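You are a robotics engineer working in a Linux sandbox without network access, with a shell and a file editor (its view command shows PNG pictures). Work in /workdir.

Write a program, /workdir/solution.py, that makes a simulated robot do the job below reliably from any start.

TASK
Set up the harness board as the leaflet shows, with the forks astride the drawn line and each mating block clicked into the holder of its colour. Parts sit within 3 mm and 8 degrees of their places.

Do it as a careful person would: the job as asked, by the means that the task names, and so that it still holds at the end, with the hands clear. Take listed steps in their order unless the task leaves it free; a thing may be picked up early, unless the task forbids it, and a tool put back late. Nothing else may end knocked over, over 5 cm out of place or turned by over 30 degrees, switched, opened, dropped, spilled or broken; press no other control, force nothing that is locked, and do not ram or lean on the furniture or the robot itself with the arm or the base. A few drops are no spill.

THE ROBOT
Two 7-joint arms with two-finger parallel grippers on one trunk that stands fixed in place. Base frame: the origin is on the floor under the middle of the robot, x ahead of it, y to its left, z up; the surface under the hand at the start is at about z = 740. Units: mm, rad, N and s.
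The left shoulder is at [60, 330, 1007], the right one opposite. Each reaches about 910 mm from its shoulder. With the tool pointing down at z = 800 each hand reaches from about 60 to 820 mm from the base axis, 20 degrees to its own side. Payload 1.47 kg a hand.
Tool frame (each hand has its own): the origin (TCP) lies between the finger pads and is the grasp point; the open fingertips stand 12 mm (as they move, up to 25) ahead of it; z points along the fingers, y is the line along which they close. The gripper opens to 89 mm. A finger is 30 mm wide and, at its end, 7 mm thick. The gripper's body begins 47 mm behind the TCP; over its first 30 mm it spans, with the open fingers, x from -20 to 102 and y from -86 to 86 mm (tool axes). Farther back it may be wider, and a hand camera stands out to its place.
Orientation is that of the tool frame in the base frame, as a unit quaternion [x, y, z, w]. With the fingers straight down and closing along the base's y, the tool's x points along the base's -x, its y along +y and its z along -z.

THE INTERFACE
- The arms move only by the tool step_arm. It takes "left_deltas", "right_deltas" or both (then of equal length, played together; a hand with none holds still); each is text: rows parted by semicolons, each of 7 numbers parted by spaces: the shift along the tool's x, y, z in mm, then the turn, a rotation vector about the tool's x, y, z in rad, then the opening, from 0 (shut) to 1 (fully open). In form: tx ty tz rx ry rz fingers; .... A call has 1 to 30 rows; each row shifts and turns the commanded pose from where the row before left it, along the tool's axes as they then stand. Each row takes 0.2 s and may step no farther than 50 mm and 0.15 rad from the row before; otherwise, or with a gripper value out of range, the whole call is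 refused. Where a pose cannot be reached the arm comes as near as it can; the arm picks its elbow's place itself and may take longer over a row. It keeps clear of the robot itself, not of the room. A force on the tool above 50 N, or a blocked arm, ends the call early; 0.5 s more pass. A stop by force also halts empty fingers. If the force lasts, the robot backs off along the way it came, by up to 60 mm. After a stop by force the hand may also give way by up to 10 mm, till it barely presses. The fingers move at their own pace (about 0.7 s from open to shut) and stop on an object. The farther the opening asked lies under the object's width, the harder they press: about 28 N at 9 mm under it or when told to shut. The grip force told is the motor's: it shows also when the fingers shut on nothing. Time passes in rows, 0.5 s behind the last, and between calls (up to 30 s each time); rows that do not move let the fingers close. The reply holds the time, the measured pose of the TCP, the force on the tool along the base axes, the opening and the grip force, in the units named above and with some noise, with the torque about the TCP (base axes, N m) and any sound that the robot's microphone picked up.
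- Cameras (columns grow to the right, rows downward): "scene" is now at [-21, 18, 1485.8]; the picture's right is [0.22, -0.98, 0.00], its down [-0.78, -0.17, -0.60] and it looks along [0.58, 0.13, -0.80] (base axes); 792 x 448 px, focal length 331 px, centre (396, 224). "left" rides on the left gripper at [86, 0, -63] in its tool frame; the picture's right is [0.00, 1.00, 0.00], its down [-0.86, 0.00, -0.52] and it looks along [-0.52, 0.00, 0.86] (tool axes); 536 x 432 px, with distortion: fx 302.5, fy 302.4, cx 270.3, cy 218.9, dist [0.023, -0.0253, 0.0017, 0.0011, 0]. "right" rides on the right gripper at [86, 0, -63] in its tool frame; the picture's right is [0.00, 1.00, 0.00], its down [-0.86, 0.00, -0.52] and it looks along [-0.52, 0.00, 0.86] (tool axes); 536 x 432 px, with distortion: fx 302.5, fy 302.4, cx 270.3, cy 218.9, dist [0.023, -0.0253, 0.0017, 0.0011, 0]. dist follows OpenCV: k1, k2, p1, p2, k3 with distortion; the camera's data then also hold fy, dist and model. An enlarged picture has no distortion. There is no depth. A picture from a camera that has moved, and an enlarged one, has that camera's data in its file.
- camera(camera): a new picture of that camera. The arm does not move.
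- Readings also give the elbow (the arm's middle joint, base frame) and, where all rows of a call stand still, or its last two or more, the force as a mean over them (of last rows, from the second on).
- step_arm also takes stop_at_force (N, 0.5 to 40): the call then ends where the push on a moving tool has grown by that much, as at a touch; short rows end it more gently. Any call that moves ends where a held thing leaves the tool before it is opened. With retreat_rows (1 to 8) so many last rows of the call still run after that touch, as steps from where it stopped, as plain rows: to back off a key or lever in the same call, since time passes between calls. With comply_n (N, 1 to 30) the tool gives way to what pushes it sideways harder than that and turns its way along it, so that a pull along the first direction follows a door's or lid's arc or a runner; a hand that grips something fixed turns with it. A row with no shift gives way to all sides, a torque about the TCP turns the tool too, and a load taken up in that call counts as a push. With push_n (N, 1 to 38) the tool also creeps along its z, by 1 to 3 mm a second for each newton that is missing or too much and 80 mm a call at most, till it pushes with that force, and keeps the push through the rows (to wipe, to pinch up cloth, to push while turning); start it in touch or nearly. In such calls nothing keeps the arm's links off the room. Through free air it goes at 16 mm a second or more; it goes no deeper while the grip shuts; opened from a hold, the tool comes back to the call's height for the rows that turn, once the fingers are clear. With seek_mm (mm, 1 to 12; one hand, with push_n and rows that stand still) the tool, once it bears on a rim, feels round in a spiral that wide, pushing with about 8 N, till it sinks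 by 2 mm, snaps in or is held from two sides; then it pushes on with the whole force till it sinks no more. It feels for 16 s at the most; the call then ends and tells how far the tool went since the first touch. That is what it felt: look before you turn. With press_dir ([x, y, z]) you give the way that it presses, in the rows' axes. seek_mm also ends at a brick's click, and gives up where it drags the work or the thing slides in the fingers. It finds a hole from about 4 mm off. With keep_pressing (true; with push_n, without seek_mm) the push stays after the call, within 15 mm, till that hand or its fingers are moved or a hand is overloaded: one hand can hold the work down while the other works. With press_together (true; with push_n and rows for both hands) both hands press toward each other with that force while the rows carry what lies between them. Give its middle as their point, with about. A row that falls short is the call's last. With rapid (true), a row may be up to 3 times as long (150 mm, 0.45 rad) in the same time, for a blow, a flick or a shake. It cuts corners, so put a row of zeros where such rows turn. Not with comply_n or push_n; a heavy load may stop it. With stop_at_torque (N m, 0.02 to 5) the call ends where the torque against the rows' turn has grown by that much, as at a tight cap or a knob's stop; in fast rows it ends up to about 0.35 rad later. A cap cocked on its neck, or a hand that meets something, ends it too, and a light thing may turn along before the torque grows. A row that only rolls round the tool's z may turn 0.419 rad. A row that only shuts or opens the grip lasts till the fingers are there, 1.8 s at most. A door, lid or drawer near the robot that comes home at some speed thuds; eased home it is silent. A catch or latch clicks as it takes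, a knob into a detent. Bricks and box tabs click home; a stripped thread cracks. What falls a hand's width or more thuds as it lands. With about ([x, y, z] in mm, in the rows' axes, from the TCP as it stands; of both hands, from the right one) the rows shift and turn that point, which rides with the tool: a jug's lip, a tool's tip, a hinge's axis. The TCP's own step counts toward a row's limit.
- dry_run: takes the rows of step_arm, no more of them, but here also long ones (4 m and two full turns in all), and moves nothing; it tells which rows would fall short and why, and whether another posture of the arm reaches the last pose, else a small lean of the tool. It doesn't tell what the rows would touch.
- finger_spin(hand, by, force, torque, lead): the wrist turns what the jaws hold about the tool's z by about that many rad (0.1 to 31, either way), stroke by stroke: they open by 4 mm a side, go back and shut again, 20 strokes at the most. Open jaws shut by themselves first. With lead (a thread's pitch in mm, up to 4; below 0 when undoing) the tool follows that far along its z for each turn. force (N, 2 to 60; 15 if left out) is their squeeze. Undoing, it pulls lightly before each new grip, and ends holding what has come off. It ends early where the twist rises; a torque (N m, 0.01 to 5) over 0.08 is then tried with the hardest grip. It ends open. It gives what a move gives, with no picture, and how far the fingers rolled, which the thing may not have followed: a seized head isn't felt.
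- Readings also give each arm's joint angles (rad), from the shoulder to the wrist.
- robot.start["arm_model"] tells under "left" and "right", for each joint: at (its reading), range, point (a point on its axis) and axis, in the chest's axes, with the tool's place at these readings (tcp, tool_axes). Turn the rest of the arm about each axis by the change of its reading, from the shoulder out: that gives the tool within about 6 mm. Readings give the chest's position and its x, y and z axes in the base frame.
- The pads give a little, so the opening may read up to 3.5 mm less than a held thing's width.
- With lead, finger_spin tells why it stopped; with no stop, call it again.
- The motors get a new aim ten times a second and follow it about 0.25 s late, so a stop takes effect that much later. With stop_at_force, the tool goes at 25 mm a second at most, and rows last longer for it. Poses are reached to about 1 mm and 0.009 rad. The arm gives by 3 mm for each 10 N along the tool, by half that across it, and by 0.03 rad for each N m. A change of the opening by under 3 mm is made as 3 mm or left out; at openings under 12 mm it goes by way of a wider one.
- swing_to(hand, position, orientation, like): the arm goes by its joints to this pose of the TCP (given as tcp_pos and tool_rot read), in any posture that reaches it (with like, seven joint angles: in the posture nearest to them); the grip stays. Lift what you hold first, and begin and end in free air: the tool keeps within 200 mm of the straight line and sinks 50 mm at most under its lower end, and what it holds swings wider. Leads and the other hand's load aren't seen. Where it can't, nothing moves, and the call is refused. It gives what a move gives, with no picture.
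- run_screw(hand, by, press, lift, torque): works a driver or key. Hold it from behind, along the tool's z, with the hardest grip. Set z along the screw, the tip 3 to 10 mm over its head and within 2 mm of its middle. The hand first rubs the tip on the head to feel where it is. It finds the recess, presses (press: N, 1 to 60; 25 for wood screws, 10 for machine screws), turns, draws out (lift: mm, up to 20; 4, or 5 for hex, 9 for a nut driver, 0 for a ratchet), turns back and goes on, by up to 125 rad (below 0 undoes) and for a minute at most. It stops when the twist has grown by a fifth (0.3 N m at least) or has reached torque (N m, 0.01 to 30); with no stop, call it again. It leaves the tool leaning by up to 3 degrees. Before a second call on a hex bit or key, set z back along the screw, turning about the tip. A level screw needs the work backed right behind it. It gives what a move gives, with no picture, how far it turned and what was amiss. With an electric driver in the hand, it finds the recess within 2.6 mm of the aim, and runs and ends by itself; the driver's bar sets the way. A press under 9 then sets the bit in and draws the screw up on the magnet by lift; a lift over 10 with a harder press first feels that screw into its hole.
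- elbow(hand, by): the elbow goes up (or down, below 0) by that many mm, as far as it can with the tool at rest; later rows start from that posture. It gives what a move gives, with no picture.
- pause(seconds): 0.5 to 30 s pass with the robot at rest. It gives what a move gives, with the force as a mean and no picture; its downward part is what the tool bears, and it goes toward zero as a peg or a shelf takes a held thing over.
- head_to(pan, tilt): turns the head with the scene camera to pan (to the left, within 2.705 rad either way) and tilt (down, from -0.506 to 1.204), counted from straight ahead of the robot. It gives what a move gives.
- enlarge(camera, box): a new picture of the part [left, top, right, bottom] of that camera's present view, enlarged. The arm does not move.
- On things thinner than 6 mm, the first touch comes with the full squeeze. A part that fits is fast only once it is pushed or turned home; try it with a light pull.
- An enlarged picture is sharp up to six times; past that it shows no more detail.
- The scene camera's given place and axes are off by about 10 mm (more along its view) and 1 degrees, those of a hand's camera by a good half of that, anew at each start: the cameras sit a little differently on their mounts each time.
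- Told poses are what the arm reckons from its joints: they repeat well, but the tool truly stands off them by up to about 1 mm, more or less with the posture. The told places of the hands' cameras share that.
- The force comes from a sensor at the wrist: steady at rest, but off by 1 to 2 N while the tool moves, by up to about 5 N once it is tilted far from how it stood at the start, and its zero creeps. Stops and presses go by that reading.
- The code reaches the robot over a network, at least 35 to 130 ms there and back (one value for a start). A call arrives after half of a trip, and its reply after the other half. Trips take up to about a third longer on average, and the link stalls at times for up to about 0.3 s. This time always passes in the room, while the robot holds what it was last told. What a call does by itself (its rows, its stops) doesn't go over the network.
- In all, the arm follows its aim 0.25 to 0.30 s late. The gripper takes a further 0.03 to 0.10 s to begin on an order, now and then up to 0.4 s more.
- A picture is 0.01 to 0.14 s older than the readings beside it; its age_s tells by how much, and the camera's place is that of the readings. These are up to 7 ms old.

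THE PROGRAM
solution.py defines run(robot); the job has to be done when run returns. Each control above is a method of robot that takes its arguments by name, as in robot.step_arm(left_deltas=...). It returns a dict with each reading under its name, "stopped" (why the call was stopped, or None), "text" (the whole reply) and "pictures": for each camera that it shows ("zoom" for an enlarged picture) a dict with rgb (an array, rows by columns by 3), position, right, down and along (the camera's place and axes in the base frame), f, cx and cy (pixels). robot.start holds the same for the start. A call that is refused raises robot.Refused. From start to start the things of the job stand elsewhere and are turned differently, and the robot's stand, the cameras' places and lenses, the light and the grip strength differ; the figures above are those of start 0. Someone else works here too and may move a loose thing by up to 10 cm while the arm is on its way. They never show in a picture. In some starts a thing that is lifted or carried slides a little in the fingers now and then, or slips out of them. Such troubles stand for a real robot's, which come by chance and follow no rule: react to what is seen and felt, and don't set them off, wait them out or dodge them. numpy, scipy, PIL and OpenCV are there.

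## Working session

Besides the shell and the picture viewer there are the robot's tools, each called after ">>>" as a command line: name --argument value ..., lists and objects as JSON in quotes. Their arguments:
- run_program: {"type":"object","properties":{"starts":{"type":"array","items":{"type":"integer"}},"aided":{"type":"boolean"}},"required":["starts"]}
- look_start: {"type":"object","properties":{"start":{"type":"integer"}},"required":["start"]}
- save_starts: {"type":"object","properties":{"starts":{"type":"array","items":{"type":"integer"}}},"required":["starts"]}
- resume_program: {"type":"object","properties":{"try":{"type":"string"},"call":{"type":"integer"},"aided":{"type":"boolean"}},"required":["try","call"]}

Start 0 reads:
clock: 0.0
left_tcp_pos: [366.4, 282.5, 1086.5]
left_tool_rot: [0.0, 1.0, 0.001, 0.0]
left_wrist_force: [0.0, 0.0, 0.0]
left_wrist_torque: [0.0, 0.0, 0.0]
left_width: 88.7
left_grip_force: 0.0
left_joint angles: [1.11, -0.768, -0.616, 2.19, -0.414, 1.614, -2.522]
left_elbow: [10.1, 498.0, 1248.1]
right_tcp_pos: [443.6, -132.5, 1059.9]
right_tool_rot: [0.0, 1.0, 0.0, 0.0]
right_wrist_force: [0.0, 0.0, 0.0]
right_wrist_torque: [0.0, 0.0, 0.0]
right_width: 88.7
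right_grip_force: 0.1
right_joint angles: [0.979, -0.183, -0.457, 1.95, -0.082, 1.358, -2.597]
right_elbow: [75.0, -349.0, 1304.0]
chest position: [0.0, 0.1, 1007.0]
chest axes: [[1.0, 0.0, 0.0], [0.0, 1.0, 0.0], [0.0, 0.0, 1.0]]
head pan, tilt: [0.218, 0.929]
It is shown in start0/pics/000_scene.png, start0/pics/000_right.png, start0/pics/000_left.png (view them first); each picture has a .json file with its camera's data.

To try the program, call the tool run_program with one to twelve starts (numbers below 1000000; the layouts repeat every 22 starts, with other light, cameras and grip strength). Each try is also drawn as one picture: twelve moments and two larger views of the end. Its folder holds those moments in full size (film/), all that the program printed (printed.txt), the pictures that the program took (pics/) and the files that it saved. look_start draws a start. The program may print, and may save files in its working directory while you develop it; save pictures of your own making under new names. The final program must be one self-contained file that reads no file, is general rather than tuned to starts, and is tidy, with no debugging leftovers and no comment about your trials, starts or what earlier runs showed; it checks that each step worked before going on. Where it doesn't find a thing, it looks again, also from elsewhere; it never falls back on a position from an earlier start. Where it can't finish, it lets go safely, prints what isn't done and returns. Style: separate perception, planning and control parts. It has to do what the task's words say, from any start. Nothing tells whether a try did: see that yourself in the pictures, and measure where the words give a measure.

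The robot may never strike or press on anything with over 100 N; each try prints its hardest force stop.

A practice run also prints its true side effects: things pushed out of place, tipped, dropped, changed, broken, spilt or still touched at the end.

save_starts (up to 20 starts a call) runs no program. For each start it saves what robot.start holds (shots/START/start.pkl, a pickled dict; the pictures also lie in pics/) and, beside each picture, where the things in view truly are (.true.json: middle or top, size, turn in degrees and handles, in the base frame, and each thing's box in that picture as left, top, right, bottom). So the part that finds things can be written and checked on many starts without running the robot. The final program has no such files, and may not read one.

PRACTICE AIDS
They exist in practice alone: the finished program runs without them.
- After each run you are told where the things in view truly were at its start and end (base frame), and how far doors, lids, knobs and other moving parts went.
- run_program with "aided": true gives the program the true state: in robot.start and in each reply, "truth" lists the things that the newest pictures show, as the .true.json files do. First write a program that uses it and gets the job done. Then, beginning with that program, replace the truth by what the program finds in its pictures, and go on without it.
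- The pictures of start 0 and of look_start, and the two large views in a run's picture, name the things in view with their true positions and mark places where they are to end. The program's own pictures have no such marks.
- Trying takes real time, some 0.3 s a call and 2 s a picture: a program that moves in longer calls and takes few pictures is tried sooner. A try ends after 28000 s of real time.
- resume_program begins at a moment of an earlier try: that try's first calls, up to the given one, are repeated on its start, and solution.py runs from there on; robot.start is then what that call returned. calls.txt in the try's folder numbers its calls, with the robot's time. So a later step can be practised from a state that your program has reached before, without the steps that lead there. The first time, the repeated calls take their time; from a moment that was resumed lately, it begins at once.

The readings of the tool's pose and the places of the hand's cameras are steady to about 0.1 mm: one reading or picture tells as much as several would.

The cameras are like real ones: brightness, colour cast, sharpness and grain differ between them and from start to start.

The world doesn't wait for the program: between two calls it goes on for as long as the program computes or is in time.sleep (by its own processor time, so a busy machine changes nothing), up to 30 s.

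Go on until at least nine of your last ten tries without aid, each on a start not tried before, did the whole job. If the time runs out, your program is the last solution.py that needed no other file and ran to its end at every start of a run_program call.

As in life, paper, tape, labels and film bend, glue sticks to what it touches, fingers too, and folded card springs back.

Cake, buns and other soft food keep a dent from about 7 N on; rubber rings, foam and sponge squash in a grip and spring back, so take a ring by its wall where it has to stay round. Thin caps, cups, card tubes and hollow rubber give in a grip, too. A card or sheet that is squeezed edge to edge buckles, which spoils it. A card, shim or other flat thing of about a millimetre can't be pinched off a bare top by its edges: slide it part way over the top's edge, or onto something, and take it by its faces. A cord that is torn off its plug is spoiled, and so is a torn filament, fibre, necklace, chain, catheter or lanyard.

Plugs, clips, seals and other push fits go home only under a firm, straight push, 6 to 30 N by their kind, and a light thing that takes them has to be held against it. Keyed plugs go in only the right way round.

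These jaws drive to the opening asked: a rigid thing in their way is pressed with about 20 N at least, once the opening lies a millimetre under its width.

```bash
cd /workdir; ls -laR . | head -50; cat start0/pics/*.json; nproc; free -g; python3 -c "import cv2, numpy, scipy; print(cv2.__version__, numpy.__version__, scipy.__version__)"
```

```text
.:
total 16
drwxr-xr-x  4 agent agent 4096 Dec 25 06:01 .
drwxr-xr-x 22 root  root  4096 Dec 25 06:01 ..
drwxr-xr-x  2 agent agent 4096 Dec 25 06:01 pics
drwxr-xr-x  3 agent agent 4096 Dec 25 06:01 start0

./pics:
total 8
drwxr-xr-x 2 agent agent 4096 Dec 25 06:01 .
drwxr-xr-x 4 agent agent 4096 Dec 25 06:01 ..

./start0:
total 12
drwxr-xr-x 3 agent agent 4096 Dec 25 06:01 .
drwxr-xr-x 4 agent agent 4096 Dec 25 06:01 ..
drwxr-xr-x 2 agent agent 4096 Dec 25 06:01 pics

./start0/pics:
total 1148
drwxr-xr-x 2 agent agent   4096 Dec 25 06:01 .
drwxr-xr-x 3 agent agent   4096 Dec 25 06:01 ..
-rw-r--r-- 1 agent agent    271 Jan  1  1970 000_left.json
-rw-r--r-- 1 agent agent 318232 Jan  1  1970 000_left.png
-rw-r--r-- 1 agent agent    273 Jan  1  1970 000_right.json
-rw-r--r-- 1 agent agent 326305 Jan  1  1970 000_right.png
-rw-r--r-- 1 agent agent    194 Jan  1  1970 000_scene.json
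-rw-r--r-- 1 agent agent 503833 Jan  1  1970 000_scene.png
{"position": [281.0, 281.7, 1150.1], "right": [-0.0014, 1.0, -0.0006], "down": [0.8557, 0.0015, 0.5176], "along": [0.5176, 0.0004, -0.8557], "f": 302.5, "cx": 270.3, "cy": 218.9, "fy": 302.4, "dist": [0.023, -0.0253, 0.0017, 0.0011, 0], "model": "radial", "age_s": 0.079}{"position": [357.3, -132.6, 1123.4], "right": [-0.0024, 1.0, -0.0018], "down": [0.8561, 0.0029, 0.5168], "along": [0.5168, -0.0004, -0.8561], "f": 302.5, "cx": 270.3, "cy": 218.9, "fy": 302.4, "dist": [0.023, -0.0253, 0.0017, 0.0011, 0], "model": "radial", "age_s": 0.066}{"position": [-21.0, 18.0, 1485.8], "right": [0.2165, -0.9763, 0.0], "down": [-0.7818, -0.1734, -0.599], "along": [0.5848, 0.1297, -0.8007], "f": 330.8, "cx": 396.0, "cy": 224.0, "age_s": 0.073}2
               total        used        free      shared  buff/cache   available
Mem:               3           0           3           0           0           3
Swap:              0           0           0
4.12.0 2.3.5 1.16.1
```

View /workdir/start0/pics/000_scene.png

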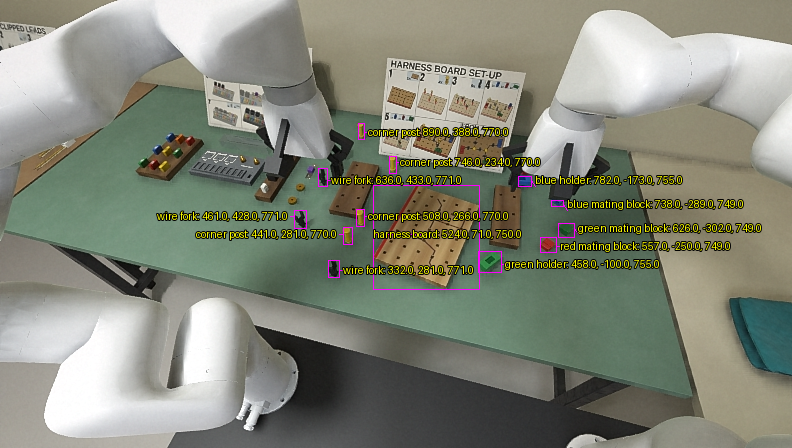

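View /workdir/start0/pics/000_right.png

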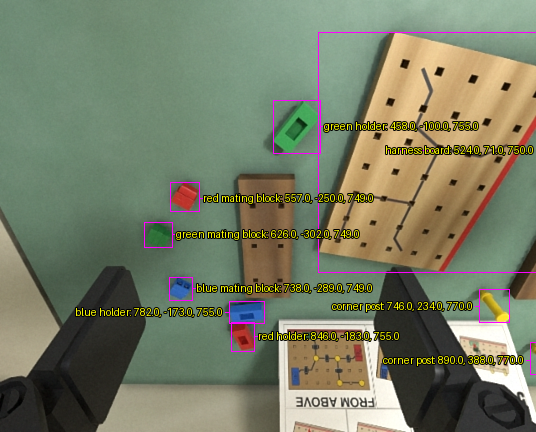

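View /workdir/start0/pics/000_left.png

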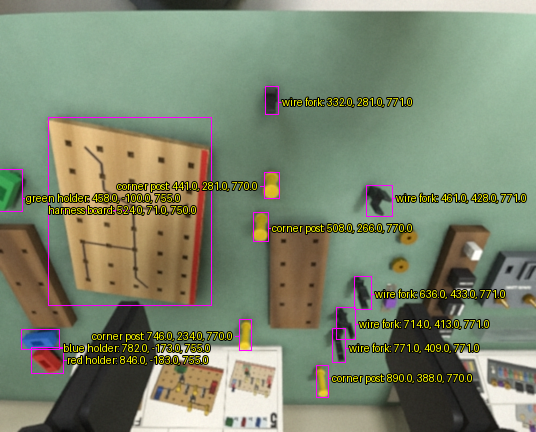

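>>> save_starts --starts '[0,1,2,3,4,5,6,7,8,9,10,11,12,13,14,15,16,17,18,19]'

```text
shots/0: start.pkl, pics/000_scene.true.json, pics/000_right.true.json, pics/000_left.true.json
shots/1: start.pkl, pics/000_scene.true.json, pics/000_right.true.json, pics/000_left.true.json
shots/2: start.pkl, pics/000_scene.true.json, pics/000_right.true.json, pics/000_left.true.json
shots/3: start.pkl, pics/000_scene.true.json, pics/000_right.true.json, pics/000_left.true.json
shots/4: start.pkl, pics/000_scene.true.json, pics/000_right.true.json, pics/000_left.true.json
shots/5: start.pkl, pics/000_scene.true.json, pics/000_right.true.json, pics/000_left.true.json
shots/6: start.pkl, pics/000_scene.true.json, pics/000_right.true.json, pics/000_left.true.json
shots/7: start.pkl, pics/000_scene.true.json, pics/000_right.true.json, pics/000_left.true.json
shots/8: start.pkl, pics/000_scene.true.json, pics/000_right.true.json, pics/000_left.true.json
shots/9: start.pkl, pics/000_scene.true.json, pics/000_right.true.json, pics/000_left.true.json
shots/10: start.pkl, pics/000_scene.true.json, pics/000_right.true.json, pics/000_left.true.json
shots/11: start.pkl, pics/000_scene.true.json, pics/000_right.true.json, pics/000_left.true.json
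shots/12: start.pkl, pics/000_scene.true.json, pics/000_right.true.json, pics/000_left.true.json
shots/13: start.pkl, pics/000_scene.true.json, pics/000_right.true.json, pics/000_left.true.json
shots/14: start.pkl, pics/000_scene.true.json, pics/000_right.true.json, pics/000_left.true.json
shots/15: start.pkl, pics/000_scene.true.json, pics/000_right.true.json, pics/000_left.true.json
shots/16: start.pkl, pics/000_scene.true.json, pics/000_right.true.json, pics/000_left.true.json
shots/17: start.pkl, pics/000_scene.true.json, pics/000_right.true.json, pics/000_left.true.json
shots/18: start.pkl, pics/000_scene.true.json, pics/000_right.true.json, pics/000_left.true.json
shots/19: start.pkl, pics/000_scene.true.json, pics/000_right.true.json, pics/000_left.true.json
```

>>> save_starts --starts '[20,21]'

```text
shots/20: start.pkl, pics/000_scene.true.json, pics/000_right.true.json, pics/000_left.true.json
shots/21: start.pkl, pics/000_scene.true.json, pics/000_right.true.json, pics/000_left.true.json
```

```bash
cd /workdir; ls -R shots/0; cat shots/0/pics/000_scene.true.json; python3 -c "
import pickle
s=pickle.load(open('shots/0/start.pkl','rb'))
for k,v in s.items():
    if k=='pictures':
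        for kk,vv in v.items(): print(kk,{a:(b if a!='rgb' else b.shape) for a,b in vv.items()})
    else: print(k,':',v)
"
```

```text
shots/0:
pics
start.pkl

shots/0/pics:
000_left.json
000_left.png
000_left.true.json
000_right.json
000_right.png
000_right.true.json
000_scene.json
000_scene.png
000_scene.true.json
{"time_s": 0.0, "things": [{"name": "harness board", "centre": [524.0, 71.0, 750.0], "size": [292.0, 204.0, 20.0], "yaw": 169.0, "tilt": 0, "foot_top_z": [740.0, 760.0], "box": [373, 185, 479, 289]}, {"name": "wire fork", "centre": [714.0, 413.0, 771.0], "size": [26.0, 16.0, 62.0], "yaw": 70.0, "tilt": 0, "foot_top_z": [740.0, 802.0]}, {"name": "wire fork", "centre": [461.0, 428.0, 771.0], "size": [26.0, 16.0, 62.0], "yaw": 162.0, "tilt": 0, "foot_top_z": [740.0, 802.0], "box": [294, 210, 306, 228]}, {"name": "wire fork", "centre": [636.0, 433.0, 771.0], "size": [26.0, 16.0, 62.0], "yaw": 2.0, "tilt": 0, "foot_top_z": [740.0, 802.0], "box": [318, 168, 327, 186]}, {"name": "wire fork", "centre": [332.0, 281.0, 771.0], "size": [26.0, 16.0, 62.0], "yaw": 0.0, "tilt": 0, "foot_top_z": [740.0, 802.0], "box": [328, 260, 339, 277]}, {"name": "wire fork", "centre": [771.0, 409.0, 771.0], "size": [26.0, 16.0, 62.0], "yaw": 12.0, "tilt": 0, "foot_top_z": [740.0, 802.0]}, {"name": "corner post", "centre": [441.0, 281.0, 770.0], "size": [20.0, 20.0, 61.0], "yaw": -82.0, "tilt": 0, "foot_top_z": [740.0, 801.0], "box": [343, 227, 352, 244]}, {"name": "corner post", "centre": [890.0, 388.0, 770.0], "size": [20.0, 20.0, 61.0], "yaw": 47.0, "tilt": 0, "foot_top_z": [740.0, 801.0], "box": [358, 123, 364, 139]}, {"name": "corner post", "centre": [746.0, 234.0, 770.0], "size": [20.0, 20.0, 61.0], "yaw": -166.0, "tilt": 0, "foot_top_z": [740.0, 801.0], "box": [389, 156, 396, 173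]}, {"name": "corner post", "centre": [508.0, 266.0, 770.0], "size": [20.0, 20.0, 61.0], "yaw": -112.0, "tilt": 0, "foot_top_z": [740.0, 801.0], "box": [356, 209, 364, 226]}, {"name": "green holder", "centre": [458.0, -100.0, 755.0], "size": [56.0, 26.0, 30.0], "yaw": 141.0, "tilt": 0, "foot_top_z": [740.0, 770.0], "box": [478, 251, 501, 272]}, {"name": "red holder", "centre": [846.0, -183.0, 755.0], "size": [56.0, 26.0, 30.0], "yaw": -164.0, "tilt": 0, "foot_top_z": [740.0, 770.0]}, {"name": "blue holder", "centre": [782.0, -173.0, 755.0], "size": [56.0, 26.0, 30.0], "yaw": 98.0, "tilt": 0, "foot_top_z": [740.0, 770.0], "box": [518, 176, 531, 186]}, {"name": "green mating block", "centre": [626.0, -302.0, 749.0], "size": [28.0, 18.0, 30.0], "yaw": -32.0, "tilt": 90, "foot_top_z": [740.0, 758.0], "box": [558, 223, 574, 237]}, {"name": "red mating block", "centre": [557.0, -250.0, 749.0], "size": [28.0, 18.0, 30.0], "yaw": 56.0, "tilt": 90, "foot_top_z": [740.0, 758.0], "box": [540, 237, 556, 252]}, {"name": "blue mating block", "centre": [738.0, -289.0, 749.0], "size": [28.0, 18.0, 30.0], "yaw": -126.0, "tilt": 90, "foot_top_z": [740.0, 758.0], "box": [551, 200, 563, 206]}]}stopped : None
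text : clock: 0.0
left_tcp_pos: [366.4, 282.5, 1086.5]
left_tool_rot: [0.0, 1.0, 0.001, 0.0]
left_wrist_force: [0.0, 0.0, 0.0]
left_wrist_torque: [0.0, 0.0, 0.0]
left_width: 88.7
left_grip_force: 0.0
left_joint angles: [1.11, -0.768, -0.616, 2.19, -0.414, 1.614, -2.522]
left_elbow: [10.1, 498.0, 1248.1]
right_tcp_pos: [443.6, -132.5, 1059.9]
right_tool_rot: [0.0, 1.0, 0.0, 0.0]
right_wrist_force: [0.0, 0.0, 0.0]
right_wrist_torque: [0.0, 0.0, 0.0]
right_width: 88.7
right_grip_force: 0.1
right_joint angles: [0.979, -0.183, -0.457, 1.95, -0.082, 1.358, -2.597]
right_elbow: [75.0, -349.0, 1304.0]
chest position: [0.0, 0.1, 1007.0]
chest axes: [[1.0, 0.0, 0.0], [0.0, 1.0, 0.0], [0.0, 0.0, 1.0]]
head pan, tilt: [0.218, 0.929]
clock : 0.0
left_tcp_pos : [366.4, 282.5, 1086.5]
left_tool_rot : [0.0, 1.0, 0.001, 0.0]
left_wrist_force : [0.0, 0.0, 0.0]
left_wrist_torque : [0.0, 0.0, 0.0]
left_width : 88.7
left_grip_force : 0.0
left_joint angles : [1.11, -0.768, -0.616, 2.19, -0.414, 1.614, -2.522]
left_elbow : [10.1, 498.0, 1248.1]
right_tcp_pos : [443.6, -132.5, 1059.9]
right_tool_rot : [0.0, 1.0, 0.0, 0.0]
right_wrist_force : [0.0, 0.0, 0.0]
right_wrist_torque : [0.0, 0.0, 0.0]
right_width : 88.7
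right_grip_force : 0.1
right_joint angles : [0.979, -0.183, -0.457, 1.95, -0.082, 1.358, -2.597]
right_elbow : [75.0, -349.0, 1304.0]
chest position : [0.0, 0.1, 1007.0]
chest axes : [[1.0, 0.0, 0.0], [0.0, 1.0, 0.0], [0.0, 0.0, 1.0]]
head pan, tilt : [0.218, 0.929]
scene {'position': array([ -21. ,   18. , 1485.8]), 'right': array([ 0.2165, -0.9763,  0.    ]), 'down': array([-0.7818, -0.1734, -0.599 ]), 'along': array([ 0.5848,  0.1297, -0.8007]), 'f': 330.8, 'cx': 396.0, 'cy': 224.0, 'age_s': 0.073, 'rgb': (448, 792, 3)}
right {'position': array([ 357.3, -132.6, 1123.4]), 'right': array([-0.0024,  1.    , -0.0018]), 'down': array([0.8561, 0.0029, 0.5168]), 'along': array([ 5.168e-01, -4.000e-04, -8.561e-01]), 'f': 302.5, 'cx': 270.3, 'cy': 218.9, 'fy': 302.4, 'dist': array([ 0.023 , -0.0253,  0.0017,  0.0011,  0.    ]), 'model': 'radial', 'age_s': 0.066, 'rgb': (432, 536, 3)}
left {'position': array([ 281. ,  281.7, 1150.1]), 'right': array([-1.4e-03,  1.0e+00, -6.0e-04]), 'down': array([0.8557, 0.0015, 0.5176]), 'along': array([ 5.176e-01,  4.000e-04, -8.557e-01]), 'f': 302.5, 'cx': 270.3, 'cy': 218.9, 'fy': 302.4, 'dist': array([ 0.023 , -0.0253,  0.0017,  0.0011,  0.    ]), 'model': 'radial', 'age_s': 0.079, 'rgb': (432, 536, 3)}
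arm_model : {'left': {'at': [1.11003, -0.76742, -0.61558, 2.19074, -0.41434, 1.61478, -2.522], 'range': [[-3.05433, 3.05433], [-2.02458, 2.05949], [-3.05433, 3.05433], [-0.05236, 3.15905], [-3.05433, 3.05433], [-1.65806, 3.10669], [-3.05433, 3.05433]], 'point': [[60.0, 330.0, 0.0], [60.0, 330.0, 0.0], [-30.4, 512.2, 210.9], [10.4, 498.0, 240.6], [304.4, 326.2, 326.4], [304.4, 326.2, 326.4], [366.3, 282.2, 229.3]], 'axis': [[0.0, 0.0, -1.0], [0.8957, 0.4446, 0.0], [0.3087, -0.6218, -0.7197], [0.5465, 0.7353, -0.4009], [-0.813, 0.5807, -0.0432], [0.5812, 0.8138, 0.0015], [-0.0003, -0.0016, 1.0]], 'slides': [False, False, False, False, False, False, False], 'tcp': [366.4, 282.5, 79.5], 'tool_axes': [[-1.0, 0.0007, -0.0003], [0.0007, 1.0, 0.0016], [0.0003, 0.0016, -1.0]]}, 'right': {'at': [0.97843, -0.18309, -0.4571, 1.94971, -0.08203, 1.35752, -2.59653], 'range': [[-3.05433, 3.05433], [-2.02458, 2.05949], [-3.05433, 3.05433], [-0.05236, 3.15905], [-3.05433, 3.05433], [-1.65806, 3.10669], [-3.05433, 3.05433]], 'point': [[60.0, -330.0, 0.0], [60.0, -330.0, 0.0], [30.2, -374.3, 288.1], [75.3, -348.8, 296.7], [378.7, -172.1, 299.6], [378.7, -172.1, 299.6], [443.7, -132.6, 202.6]], 'axis': [[0.0, 0.0, 1.0], [-0.8296, 0.5584, 0.0], [-0.1017, -0.1511, 0.9833], [-0.5022, 0.861, 0.0804], [0.8355, 0.507, -0.2119], [-0.5188, 0.8549, 0.0003], [-0.0003, 0.0002, -1.0]], 'slides': [False, False, False, False, False, False, False], 'tcp': [443.6, -132.6, 52.8], 'tool_axes': [[-1.0, -0.0003, 0.0003], [-0.0003, 1.0, 0.0002], [-0.0003, 0.0002, -1.0]]}}
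```

```bash
cd /workdir; mkdir -p dev; cat > dev/m.py <<'E'
import pickle, numpy as np, cv2, json
ims=[]
for i in range(22):
    s=pickle.load(open(f'shots/{i}/start.pkl','rb'))
    im=s['pictures']['scene']['rgb'].copy()
    cv2.putText(im,str(i),(10,30),0,1,(255,0,0),2)
    ims.append(im)
ims+= [np.zeros_like(ims[0])]*2
for k in range(4):
    sub=ims[k*6:k*6+6]
    m=np.vstack([np.hstack(sub[j*2:j*2+2]) for j in range(3)])
    cv2.imwrite(f'dev/m{k}.png',m[...,::-1])
for i in range(22):
    s=pickle.load(open(f'shots/{i}/start.pkl','rb'))
    t=json.load(open(f'shots/{i}/pics/000_scene.true.json'))
    print('==',i,s['left_tcp_pos'],s['right_tcp_pos'],s['head pan, tilt'],s['pictures']['scene']['position'],s['chest position'])
    for th in t['things']:
        print('   ',th['name'],th['centre'],th['size'],th['yaw'],th['tilt'])
E
python3 dev/m.py > dev/layouts.txt; head -90 dev/layouts.txt; grep -E "==|harness" dev/layouts.txt
```

```text
== 0 [366.4, 282.5, 1086.5] [443.6, -132.5, 1059.9] [0.218, 0.929] [ -21.    18.  1485.8] [0.0, 0.1, 1007.0]
    harness board [524.0, 71.0, 750.0] [292.0, 204.0, 20.0] 169.0 0
    wire fork [714.0, 413.0, 771.0] [26.0, 16.0, 62.0] 70.0 0
    wire fork [461.0, 428.0, 771.0] [26.0, 16.0, 62.0] 162.0 0
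    wire fork [636.0, 433.0, 771.0] [26.0, 16.0, 62.0] 2.0 0
    wire fork [332.0, 281.0, 771.0] [26.0, 16.0, 62.0] 0.0 0
    wire fork [771.0, 409.0, 771.0] [26.0, 16.0, 62.0] 12.0 0
    corner post [441.0, 281.0, 770.0] [20.0, 20.0, 61.0] -82.0 0
    corner post [890.0, 388.0, 770.0] [20.0, 20.0, 61.0] 47.0 0
    corner post [746.0, 234.0, 770.0] [20.0, 20.0, 61.0] -166.0 0
    corner post [508.0, 266.0, 770.0] [20.0, 20.0, 61.0] -112.0 0
    green holder [458.0, -100.0, 755.0] [56.0, 26.0, 30.0] 141.0 0
    red holder [846.0, -183.0, 755.0] [56.0, 26.0, 30.0] -164.0 0
    blue holder [782.0, -173.0, 755.0] [56.0, 26.0, 30.0] 98.0 0
    green mating block [626.0, -302.0, 749.0] [28.0, 18.0, 30.0] -32.0 90
    red mating block [557.0, -250.0, 749.0] [28.0, 18.0, 30.0] 56.0 90
    blue mating block [738.0, -289.0, 749.0] [28.0, 18.0, 30.0] -126.0 90
== 1 [383.9, 76.4, 1066.4] [467.6, -382.2, 983.7] [-0.236, 1.0] [ -26.4  -18.1 1480. ] [0.2, -0.1, 1006.9]
    harness board [525.0, -101.0, 750.0] [292.0, 204.0, 20.0] 1.0 0
    wire fork [516.0, 62.0, 747.0] [26.0, 16.0, 62.0] -26.0 93
    wire fork [440.0, 174.0, 771.0] [26.0, 16.0, 62.0] 96.0 0
    wire fork [731.0, 58.0, 771.0] [26.0, 16.0, 62.0] 175.0 0
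    wire fork [424.0, 79.0, 771.0] [26.0, 16.0, 62.0] 15.0 0
    wire fork [518.0, 305.0, 771.0] [26.0, 16.0, 62.0] 85.0 0
    corner post [275.0, 51.0, 770.0] [20.0, 20.0, 61.0] 124.0 0
    corner post [771.0, 187.0, 770.0] [20.0, 20.0, 61.0] 145.0 0
    corner post [641.0, 259.0, 770.0] [20.0, 20.0, 61.0] 23.0 0
    corner post [377.0, 37.0, 770.0] [20.0, 20.0, 61.0] -117.0 0
    green holder [798.0, -403.0, 755.0] [56.0, 26.0, 30.0] 29.0 0
    red holder [562.0, -506.0, 755.0] [56.0, 26.0, 30.0] 141.0 0
    blue holder [421.0, -277.0, 755.0] [56.0, 26.0, 30.0] -65.0 0
    green mating block [432.0, -357.0, 749.0] [28.0, 18.0, 30.0] 0.0 90
    red mating block [673.0, -358.0, 749.0] [28.0, 18.0, 30.0] 175.0 90
    blue mating block [547.0, -424.0, 749.0] [28.0, 18.0, 30.0] 27.0 90
== 2 [438.6, 350.4, 1058.7] [523.7, -96.2, 1017.0] [0.115, 0.949] [ -21.1    9.3 1484.1] [-0.0, 0.0, 1007.0]
    harness board [604.0, 75.0, 750.0] [292.0, 204.0, 20.0] -92.0 0
    wire fork [373.0, 393.0, 771.0] [26.0, 16.0, 62.0] -3.0 0
    wire fork [438.0, 100.0, 771.0] [26.0, 16.0, 62.0] 101.0 0
    wire fork [738.0, 332.0, 771.0] [26.0, 16.0, 62.0] 168.0 0
    wire fork [356.0, 214.0, 771.0] [26.0, 16.0, 62.0] -30.0 0
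    wire fork [692.0, 269.0, 771.0] [26.0, 16.0, 62.0] 62.0 0
    corner post [636.0, 417.0, 770.0] [20.0, 20.0, 61.0] 102.0 0
    corner post [744.0, 229.0, 770.0] [20.0, 20.0, 61.0] -25.0 0
    corner post [448.0, 175.0, 770.0] [20.0, 20.0, 61.0] 137.0 0
    corner post [520.0, 455.0, 770.0] [20.0, 20.0, 61.0] -120.0 0
    green holder [765.0, -187.0, 758.0] [56.0, 26.0, 30.0] -43.0 10
    red holder [425.0, -47.0, 755.0] [56.0, 26.0, 30.0] -114.0 0
    blue holder [372.0, 59.0, 755.0] [56.0, 26.0, 30.0] -18.0 0
    green mating block [304.0, -56.0, 749.0] [28.0, 18.0, 30.0] 129.0 90
    red mating block [431.0, -122.0, 749.0] [28.0, 18.0, 30.0] 39.0 90
    blue mating block [690.0, -276.0, 749.0] [28.0, 18.0, 30.0] -100.0 90
== 3 [485.1, 89.2, 986.7] [421.0, -192.4, 1045.0] [-0.148, 0.949] [ -21.4  -12.1 1484.2] [0.1, 0.2, 1007.0]
    harness board [587.0, -60.0, 750.0] [292.0, 204.0, 20.0] -90.0 0
    wire fork [412.0, 32.0, 771.0] [26.0, 16.0, 62.0] -5.0 0
    wire fork [309.0, -55.0, 771.0] [26.0, 16.0, 62.0] 127.0 0
    wire fork [417.0, -76.0, 771.0] [26.0, 16.0, 62.0] -176.0 0
    wire fork [730.0, -98.0, 771.0] [26.0, 16.0, 62.0] 103.0 0
    wire fork [673.0, 283.0, 771.0] [26.0, 16.0, 62.0] -89.0 0
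    corner post [354.0, 171.0, 770.0] [20.0, 20.0, 61.0] -116.0 0
    corner post [611.0, 246.0, 770.0] [20.0, 20.0, 61.0] 40.0 0
    corner post [513.0, 270.0, 770.0] [20.0, 20.0, 61.0] -76.0 0
    corner post [743.0, 54.0, 770.0] [20.0, 20.0, 61.0] -158.0 0
    green holder [784.0, -335.0, 755.0] [56.0, 26.0, 30.0] -67.0 0
    red holder [516.0, -385.0, 753.0] [56.0, 26.0, 30.0] -176.0 90
    blue holder [362.0, -360.0, 753.0] [56.0, 26.0, 30.0] 128.0 90
    green mating block [727.0, -168.0, 749.0] [28.0, 18.0, 30.0] 28.0 90
    red mating block [598.0, -408.0, 749.0] [28.0, 18.0, 30.0] 33.0 90
    blue mating block [401.0, -132.0, 749.0] [28.0, 18.0, 30.0] -48.0 90
== 4 [443.7, 251.6, 1036.1] [445.1, -126.3, 1011.9] [0.016, 0.935] [-1.9600e+01  1.3000e+00  1.4852e+03] [-0.0, -0.1, 1007.0]
    harness board [488.0, 66.0, 750.0] [292.0, 204.0, 20.0] -1.0 0
    wire fork [557.0, 205.0, 771.0] [26.0, 16.0, 62.0] -131.0 0
    wire fork [376.0, 248.0, 771.0] [26.0, 16.0, 62.0] -87.0 0
    wire fork [688.0, 378.0, 771.0] [26.0, 16.0, 62.0] -178.0 0
    wire fork [720.0, 209.0, 771.0] [26.0, 16.0, 62.0] 10.0 0
    wire fork [729.0, 324.0, 771.0] [26.0, 16.0, 62.0] -177.0 0
    corner post [508.0, 387.0, 770.0] [20.0, 20.0, 61.0] -64.0 0
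    corner post [814.0, 314.0, 770.0] [20.0, 20.0, 61.0] -164.0 0
    corner post [636.0, 365.0, 770.0] [20.0, 20.0, 61.0] -48.0 0
    corner post [439.0, 264.0, 770.0] [20.0, 20.0, 61.0] 46.0 0
    green holder [434.0, -223.0, 755.0] [56.0, 26.0, 30.0] -95.0 0
    red holder [457.0, -91.0, 755.0] [56.0, 26.0, 30.0] 123.0 0
    blue holder [556.0, -315.0, 755.0] [56.0, 26.0, 30.0] 110.0 0
    green mating block [704.0, -315.0, 749.0] [28.0, 18.0, 30.0] -119.0 90
    red mating block [711.0, -84.0, 749.0] [28.0, 18.0, 30.0] -134.0 90
    blue mating block [641.0, -280.0, 749.0] [28.0, 18.0, 30.0] -177.0 90
== 5 [450.0, 300.5, 1013.2] [453.8, -91.0, 1006.5] [0.019, 0.937] [ -19.7    1.5 1485.1] [-0.1, 0.2, 1007.0]
    harness board [579.0, 117.0, 750.0] [292.0, 204.0, 20.0] -91.0 0
    wire fork [498.0, 454.0, 771.0] [26.0, 16.0, 62.0] 104.0 0
    wire fork [379.0, 336.0, 771.0] [26.0, 16.0, 62.0] 32.0 0
    wire fork [741.0, 344.0, 771.0] [26.0, 16.0, 62.0] 153.0 0
== 0 [366.4, 282.5, 1086.5] [443.6, -132.5, 1059.9] [0.218, 0.929] [ -21.    18.  1485.8] [0.0, 0.1, 1007.0]
    harness board [524.0, 71.0, 750.0] [292.0, 204.0, 20.0] 169.0 0
== 1 [383.9, 76.4, 1066.4] [467.6, -382.2, 983.7] [-0.236, 1.0] [ -26.4  -18.1 1480. ] [0.2, -0.1, 1006.9]
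    harness board [525.0, -101.0, 750.0] [292.0, 204.0, 20.0] 1.0 0
== 2 [438.6, 350.4, 1058.7] [523.7, -96.2, 1017.0] [0.115, 0.949] [ -21.1    9.3 1484.1] [-0.0, 0.0, 1007.0]
    harness board [604.0, 75.0, 750.0] [292.0, 204.0, 20.0] -92.0 0
== 3 [485.1, 89.2, 986.7] [421.0, -192.4, 1045.0] [-0.148, 0.949] [ -21.4  -12.1 1484.2] [0.1, 0.2, 1007.0]
    harness board [587.0, -60.0, 750.0] [292.0, 204.0, 20.0] -90.0 0
== 4 [443.7, 251.6, 1036.1] [445.1, -126.3, 1011.9] [0.016, 0.935] [-1.9600e+01  1.3000e+00  1.4852e+03] [-0.0, -0.1, 1007.0]
    harness board [488.0, 66.0, 750.0] [292.0, 204.0, 20.0] -1.0 0
== 5 [450.0, 300.5, 1013.2] [453.8, -91.0, 1006.5] [0.019, 0.937] [ -19.7    1.5 1485.1] [-0.1, 0.2, 1007.0]
    harness board [579.0, 117.0, 750.0] [292.0, 204.0, 20.0] -91.0 0
== 6 [392.5, 245.8, 1049.1] [457.0, -73.8, 1030.8] [0.044, 0.881] [ -16.     3.7 1489.7] [-0.2, -0.1, 1006.9]
    harness board [687.0, 90.0, 750.0] [292.0, 204.0, 20.0] -90.0 0
== 7 [532.9, 307.1, 1002.4] [457.3, -70.7, 1013.6] [-0.033, 0.946] [ -20.4   -2.7 1484.3] [-0.1, -0.2, 1007.0]
    harness board [509.0, 74.0, 750.0] [292.0, 204.0, 20.0] 1.0 0
== 8 [442.8, 239.3, 1054.0] [368.6, -133.8, 1079.9] [-0.133, 0.93] [ -19.9  -10.9 1485.7] [0.1, -0.1, 1006.9]
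    harness board [587.0, -60.0, 750.0] [292.0, 204.0, 20.0] -90.0 0
== 9 [381.9, 85.2, 1085.6] [354.4, -166.6, 1090.7] [-0.099, 0.967] [ -22.2   -8.  1482.7] [0.2, 0.0, 1007.0]
    harness board [593.0, 7.0, 750.0] [292.0, 204.0, 20.0] -89.0 0
== 10 [405.1, 223.9, 1075.0] [379.0, -98.2, 1078.5] [-0.012, 0.897] [-1.6800e+01 -1.0000e+00  1.4885e+03] [-0.2, 0.2, 1007.0]
    harness board [637.0, 40.0, 750.0] [292.0, 204.0, 20.0] -90.0 0
== 11 [364.4, 143.1, 1087.0] [424.0, -184.1, 1077.1] [-0.003, 0.92] [-1.8500e+01 -3.0000e-01  1.4865e+03] [0.1, -0.0, 1007.0]
    harness board [428.0, -43.0, 750.0] [292.0, 204.0, 20.0] 3.0 0
== 12 [457.5, 287.1, 1031.1] [453.4, -92.9, 1033.2] [0.056, 0.906] [ -17.6    4.8 1487.8] [-0.0, -0.0, 1006.9]
    harness board [637.0, 40.0, 750.0] [292.0, 204.0, 20.0] -90.0 0
== 13 [458.1, 242.1, 1086.3] [421.2, -191.8, 1018.1] [0.023, 0.922] [ -18.6    1.9 1486.3] [0.1, 0.0, 1007.0]
    harness board [481.0, -29.0, 750.0] [292.0, 204.0, 20.0] -174.0 0
== 14 [429.0, 173.9, 1047.6] [432.7, -163.3, 1017.5] [0.075, 0.916] [ -18.5    6.2 1486.8] [0.1, -0.0, 1006.8]
    harness board [583.0, 44.0, 750.0] [292.0, 204.0, 20.0] -90.0 0
== 15 [417.3, 200.1, 1088.7] [440.7, -140.6, 993.3] [0.091, 0.922] [ -18.9    7.6 1486.4] [0.0, -0.1, 1006.9]
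    harness board [603.0, 51.0, 750.0] [292.0, 204.0, 20.0] -91.0 0
== 16 [367.6, 281.2, 1080.5] [381.9, -86.8, 1067.4] [0.105, 0.927] [ -19.4    8.7 1486. ] [-0.1, 0.0, 1007.1]
    harness board [597.0, 74.0, 750.0] [292.0, 204.0, 20.0] -94.0 0
== 17 [426.5, 285.3, 1013.2] [386.1, -66.2, 1079.4] [0.07, 0.86] [ -14.6    6.1 1491.7] [0.1, 0.0, 1007.1]
    harness board [687.0, 90.0, 750.0] [292.0, 204.0, 20.0] -90.0 0
== 18 [398.6, 234.6, 1039.4] [381.9, -87.8, 1061.6] [-0.03, 0.894] [ -16.7   -2.5 1488.8] [0.1, 0.1, 1006.9]
    harness board [644.0, 43.0, 750.0] [292.0, 204.0, 20.0] -83.0 0
== 19 [425.5, 182.4, 1036.1] [429.2, -173.4, 1003.6] [-0.23, 0.979] [ -24.8  -18.1 1481.7] [-0.1, -0.3, 1007.0]
    harness board [636.0, -66.0, 750.0] [292.0, 204.0, 20.0] -92.0 0
== 20 [415.4, 205.5, 1090.8] [452.4, -97.9, 987.4] [0.021, 0.925] [ -18.8    1.8 1486.2] [-0.1, 0.1, 1006.9]
    harness board [589.0, 29.0, 750.0] [292.0, 204.0, 20.0] -94.0 0
== 21 [397.3, 290.3, 1058.4] [459.2, -57.9, 1042.2] [0.187, 0.927] [ -20.4   15.5 1486. ] [0.1, -0.0, 1007.0]
    harness board [587.0, 90.0, 750.0] [292.0, 204.0, 20.0] -90.0 0
```

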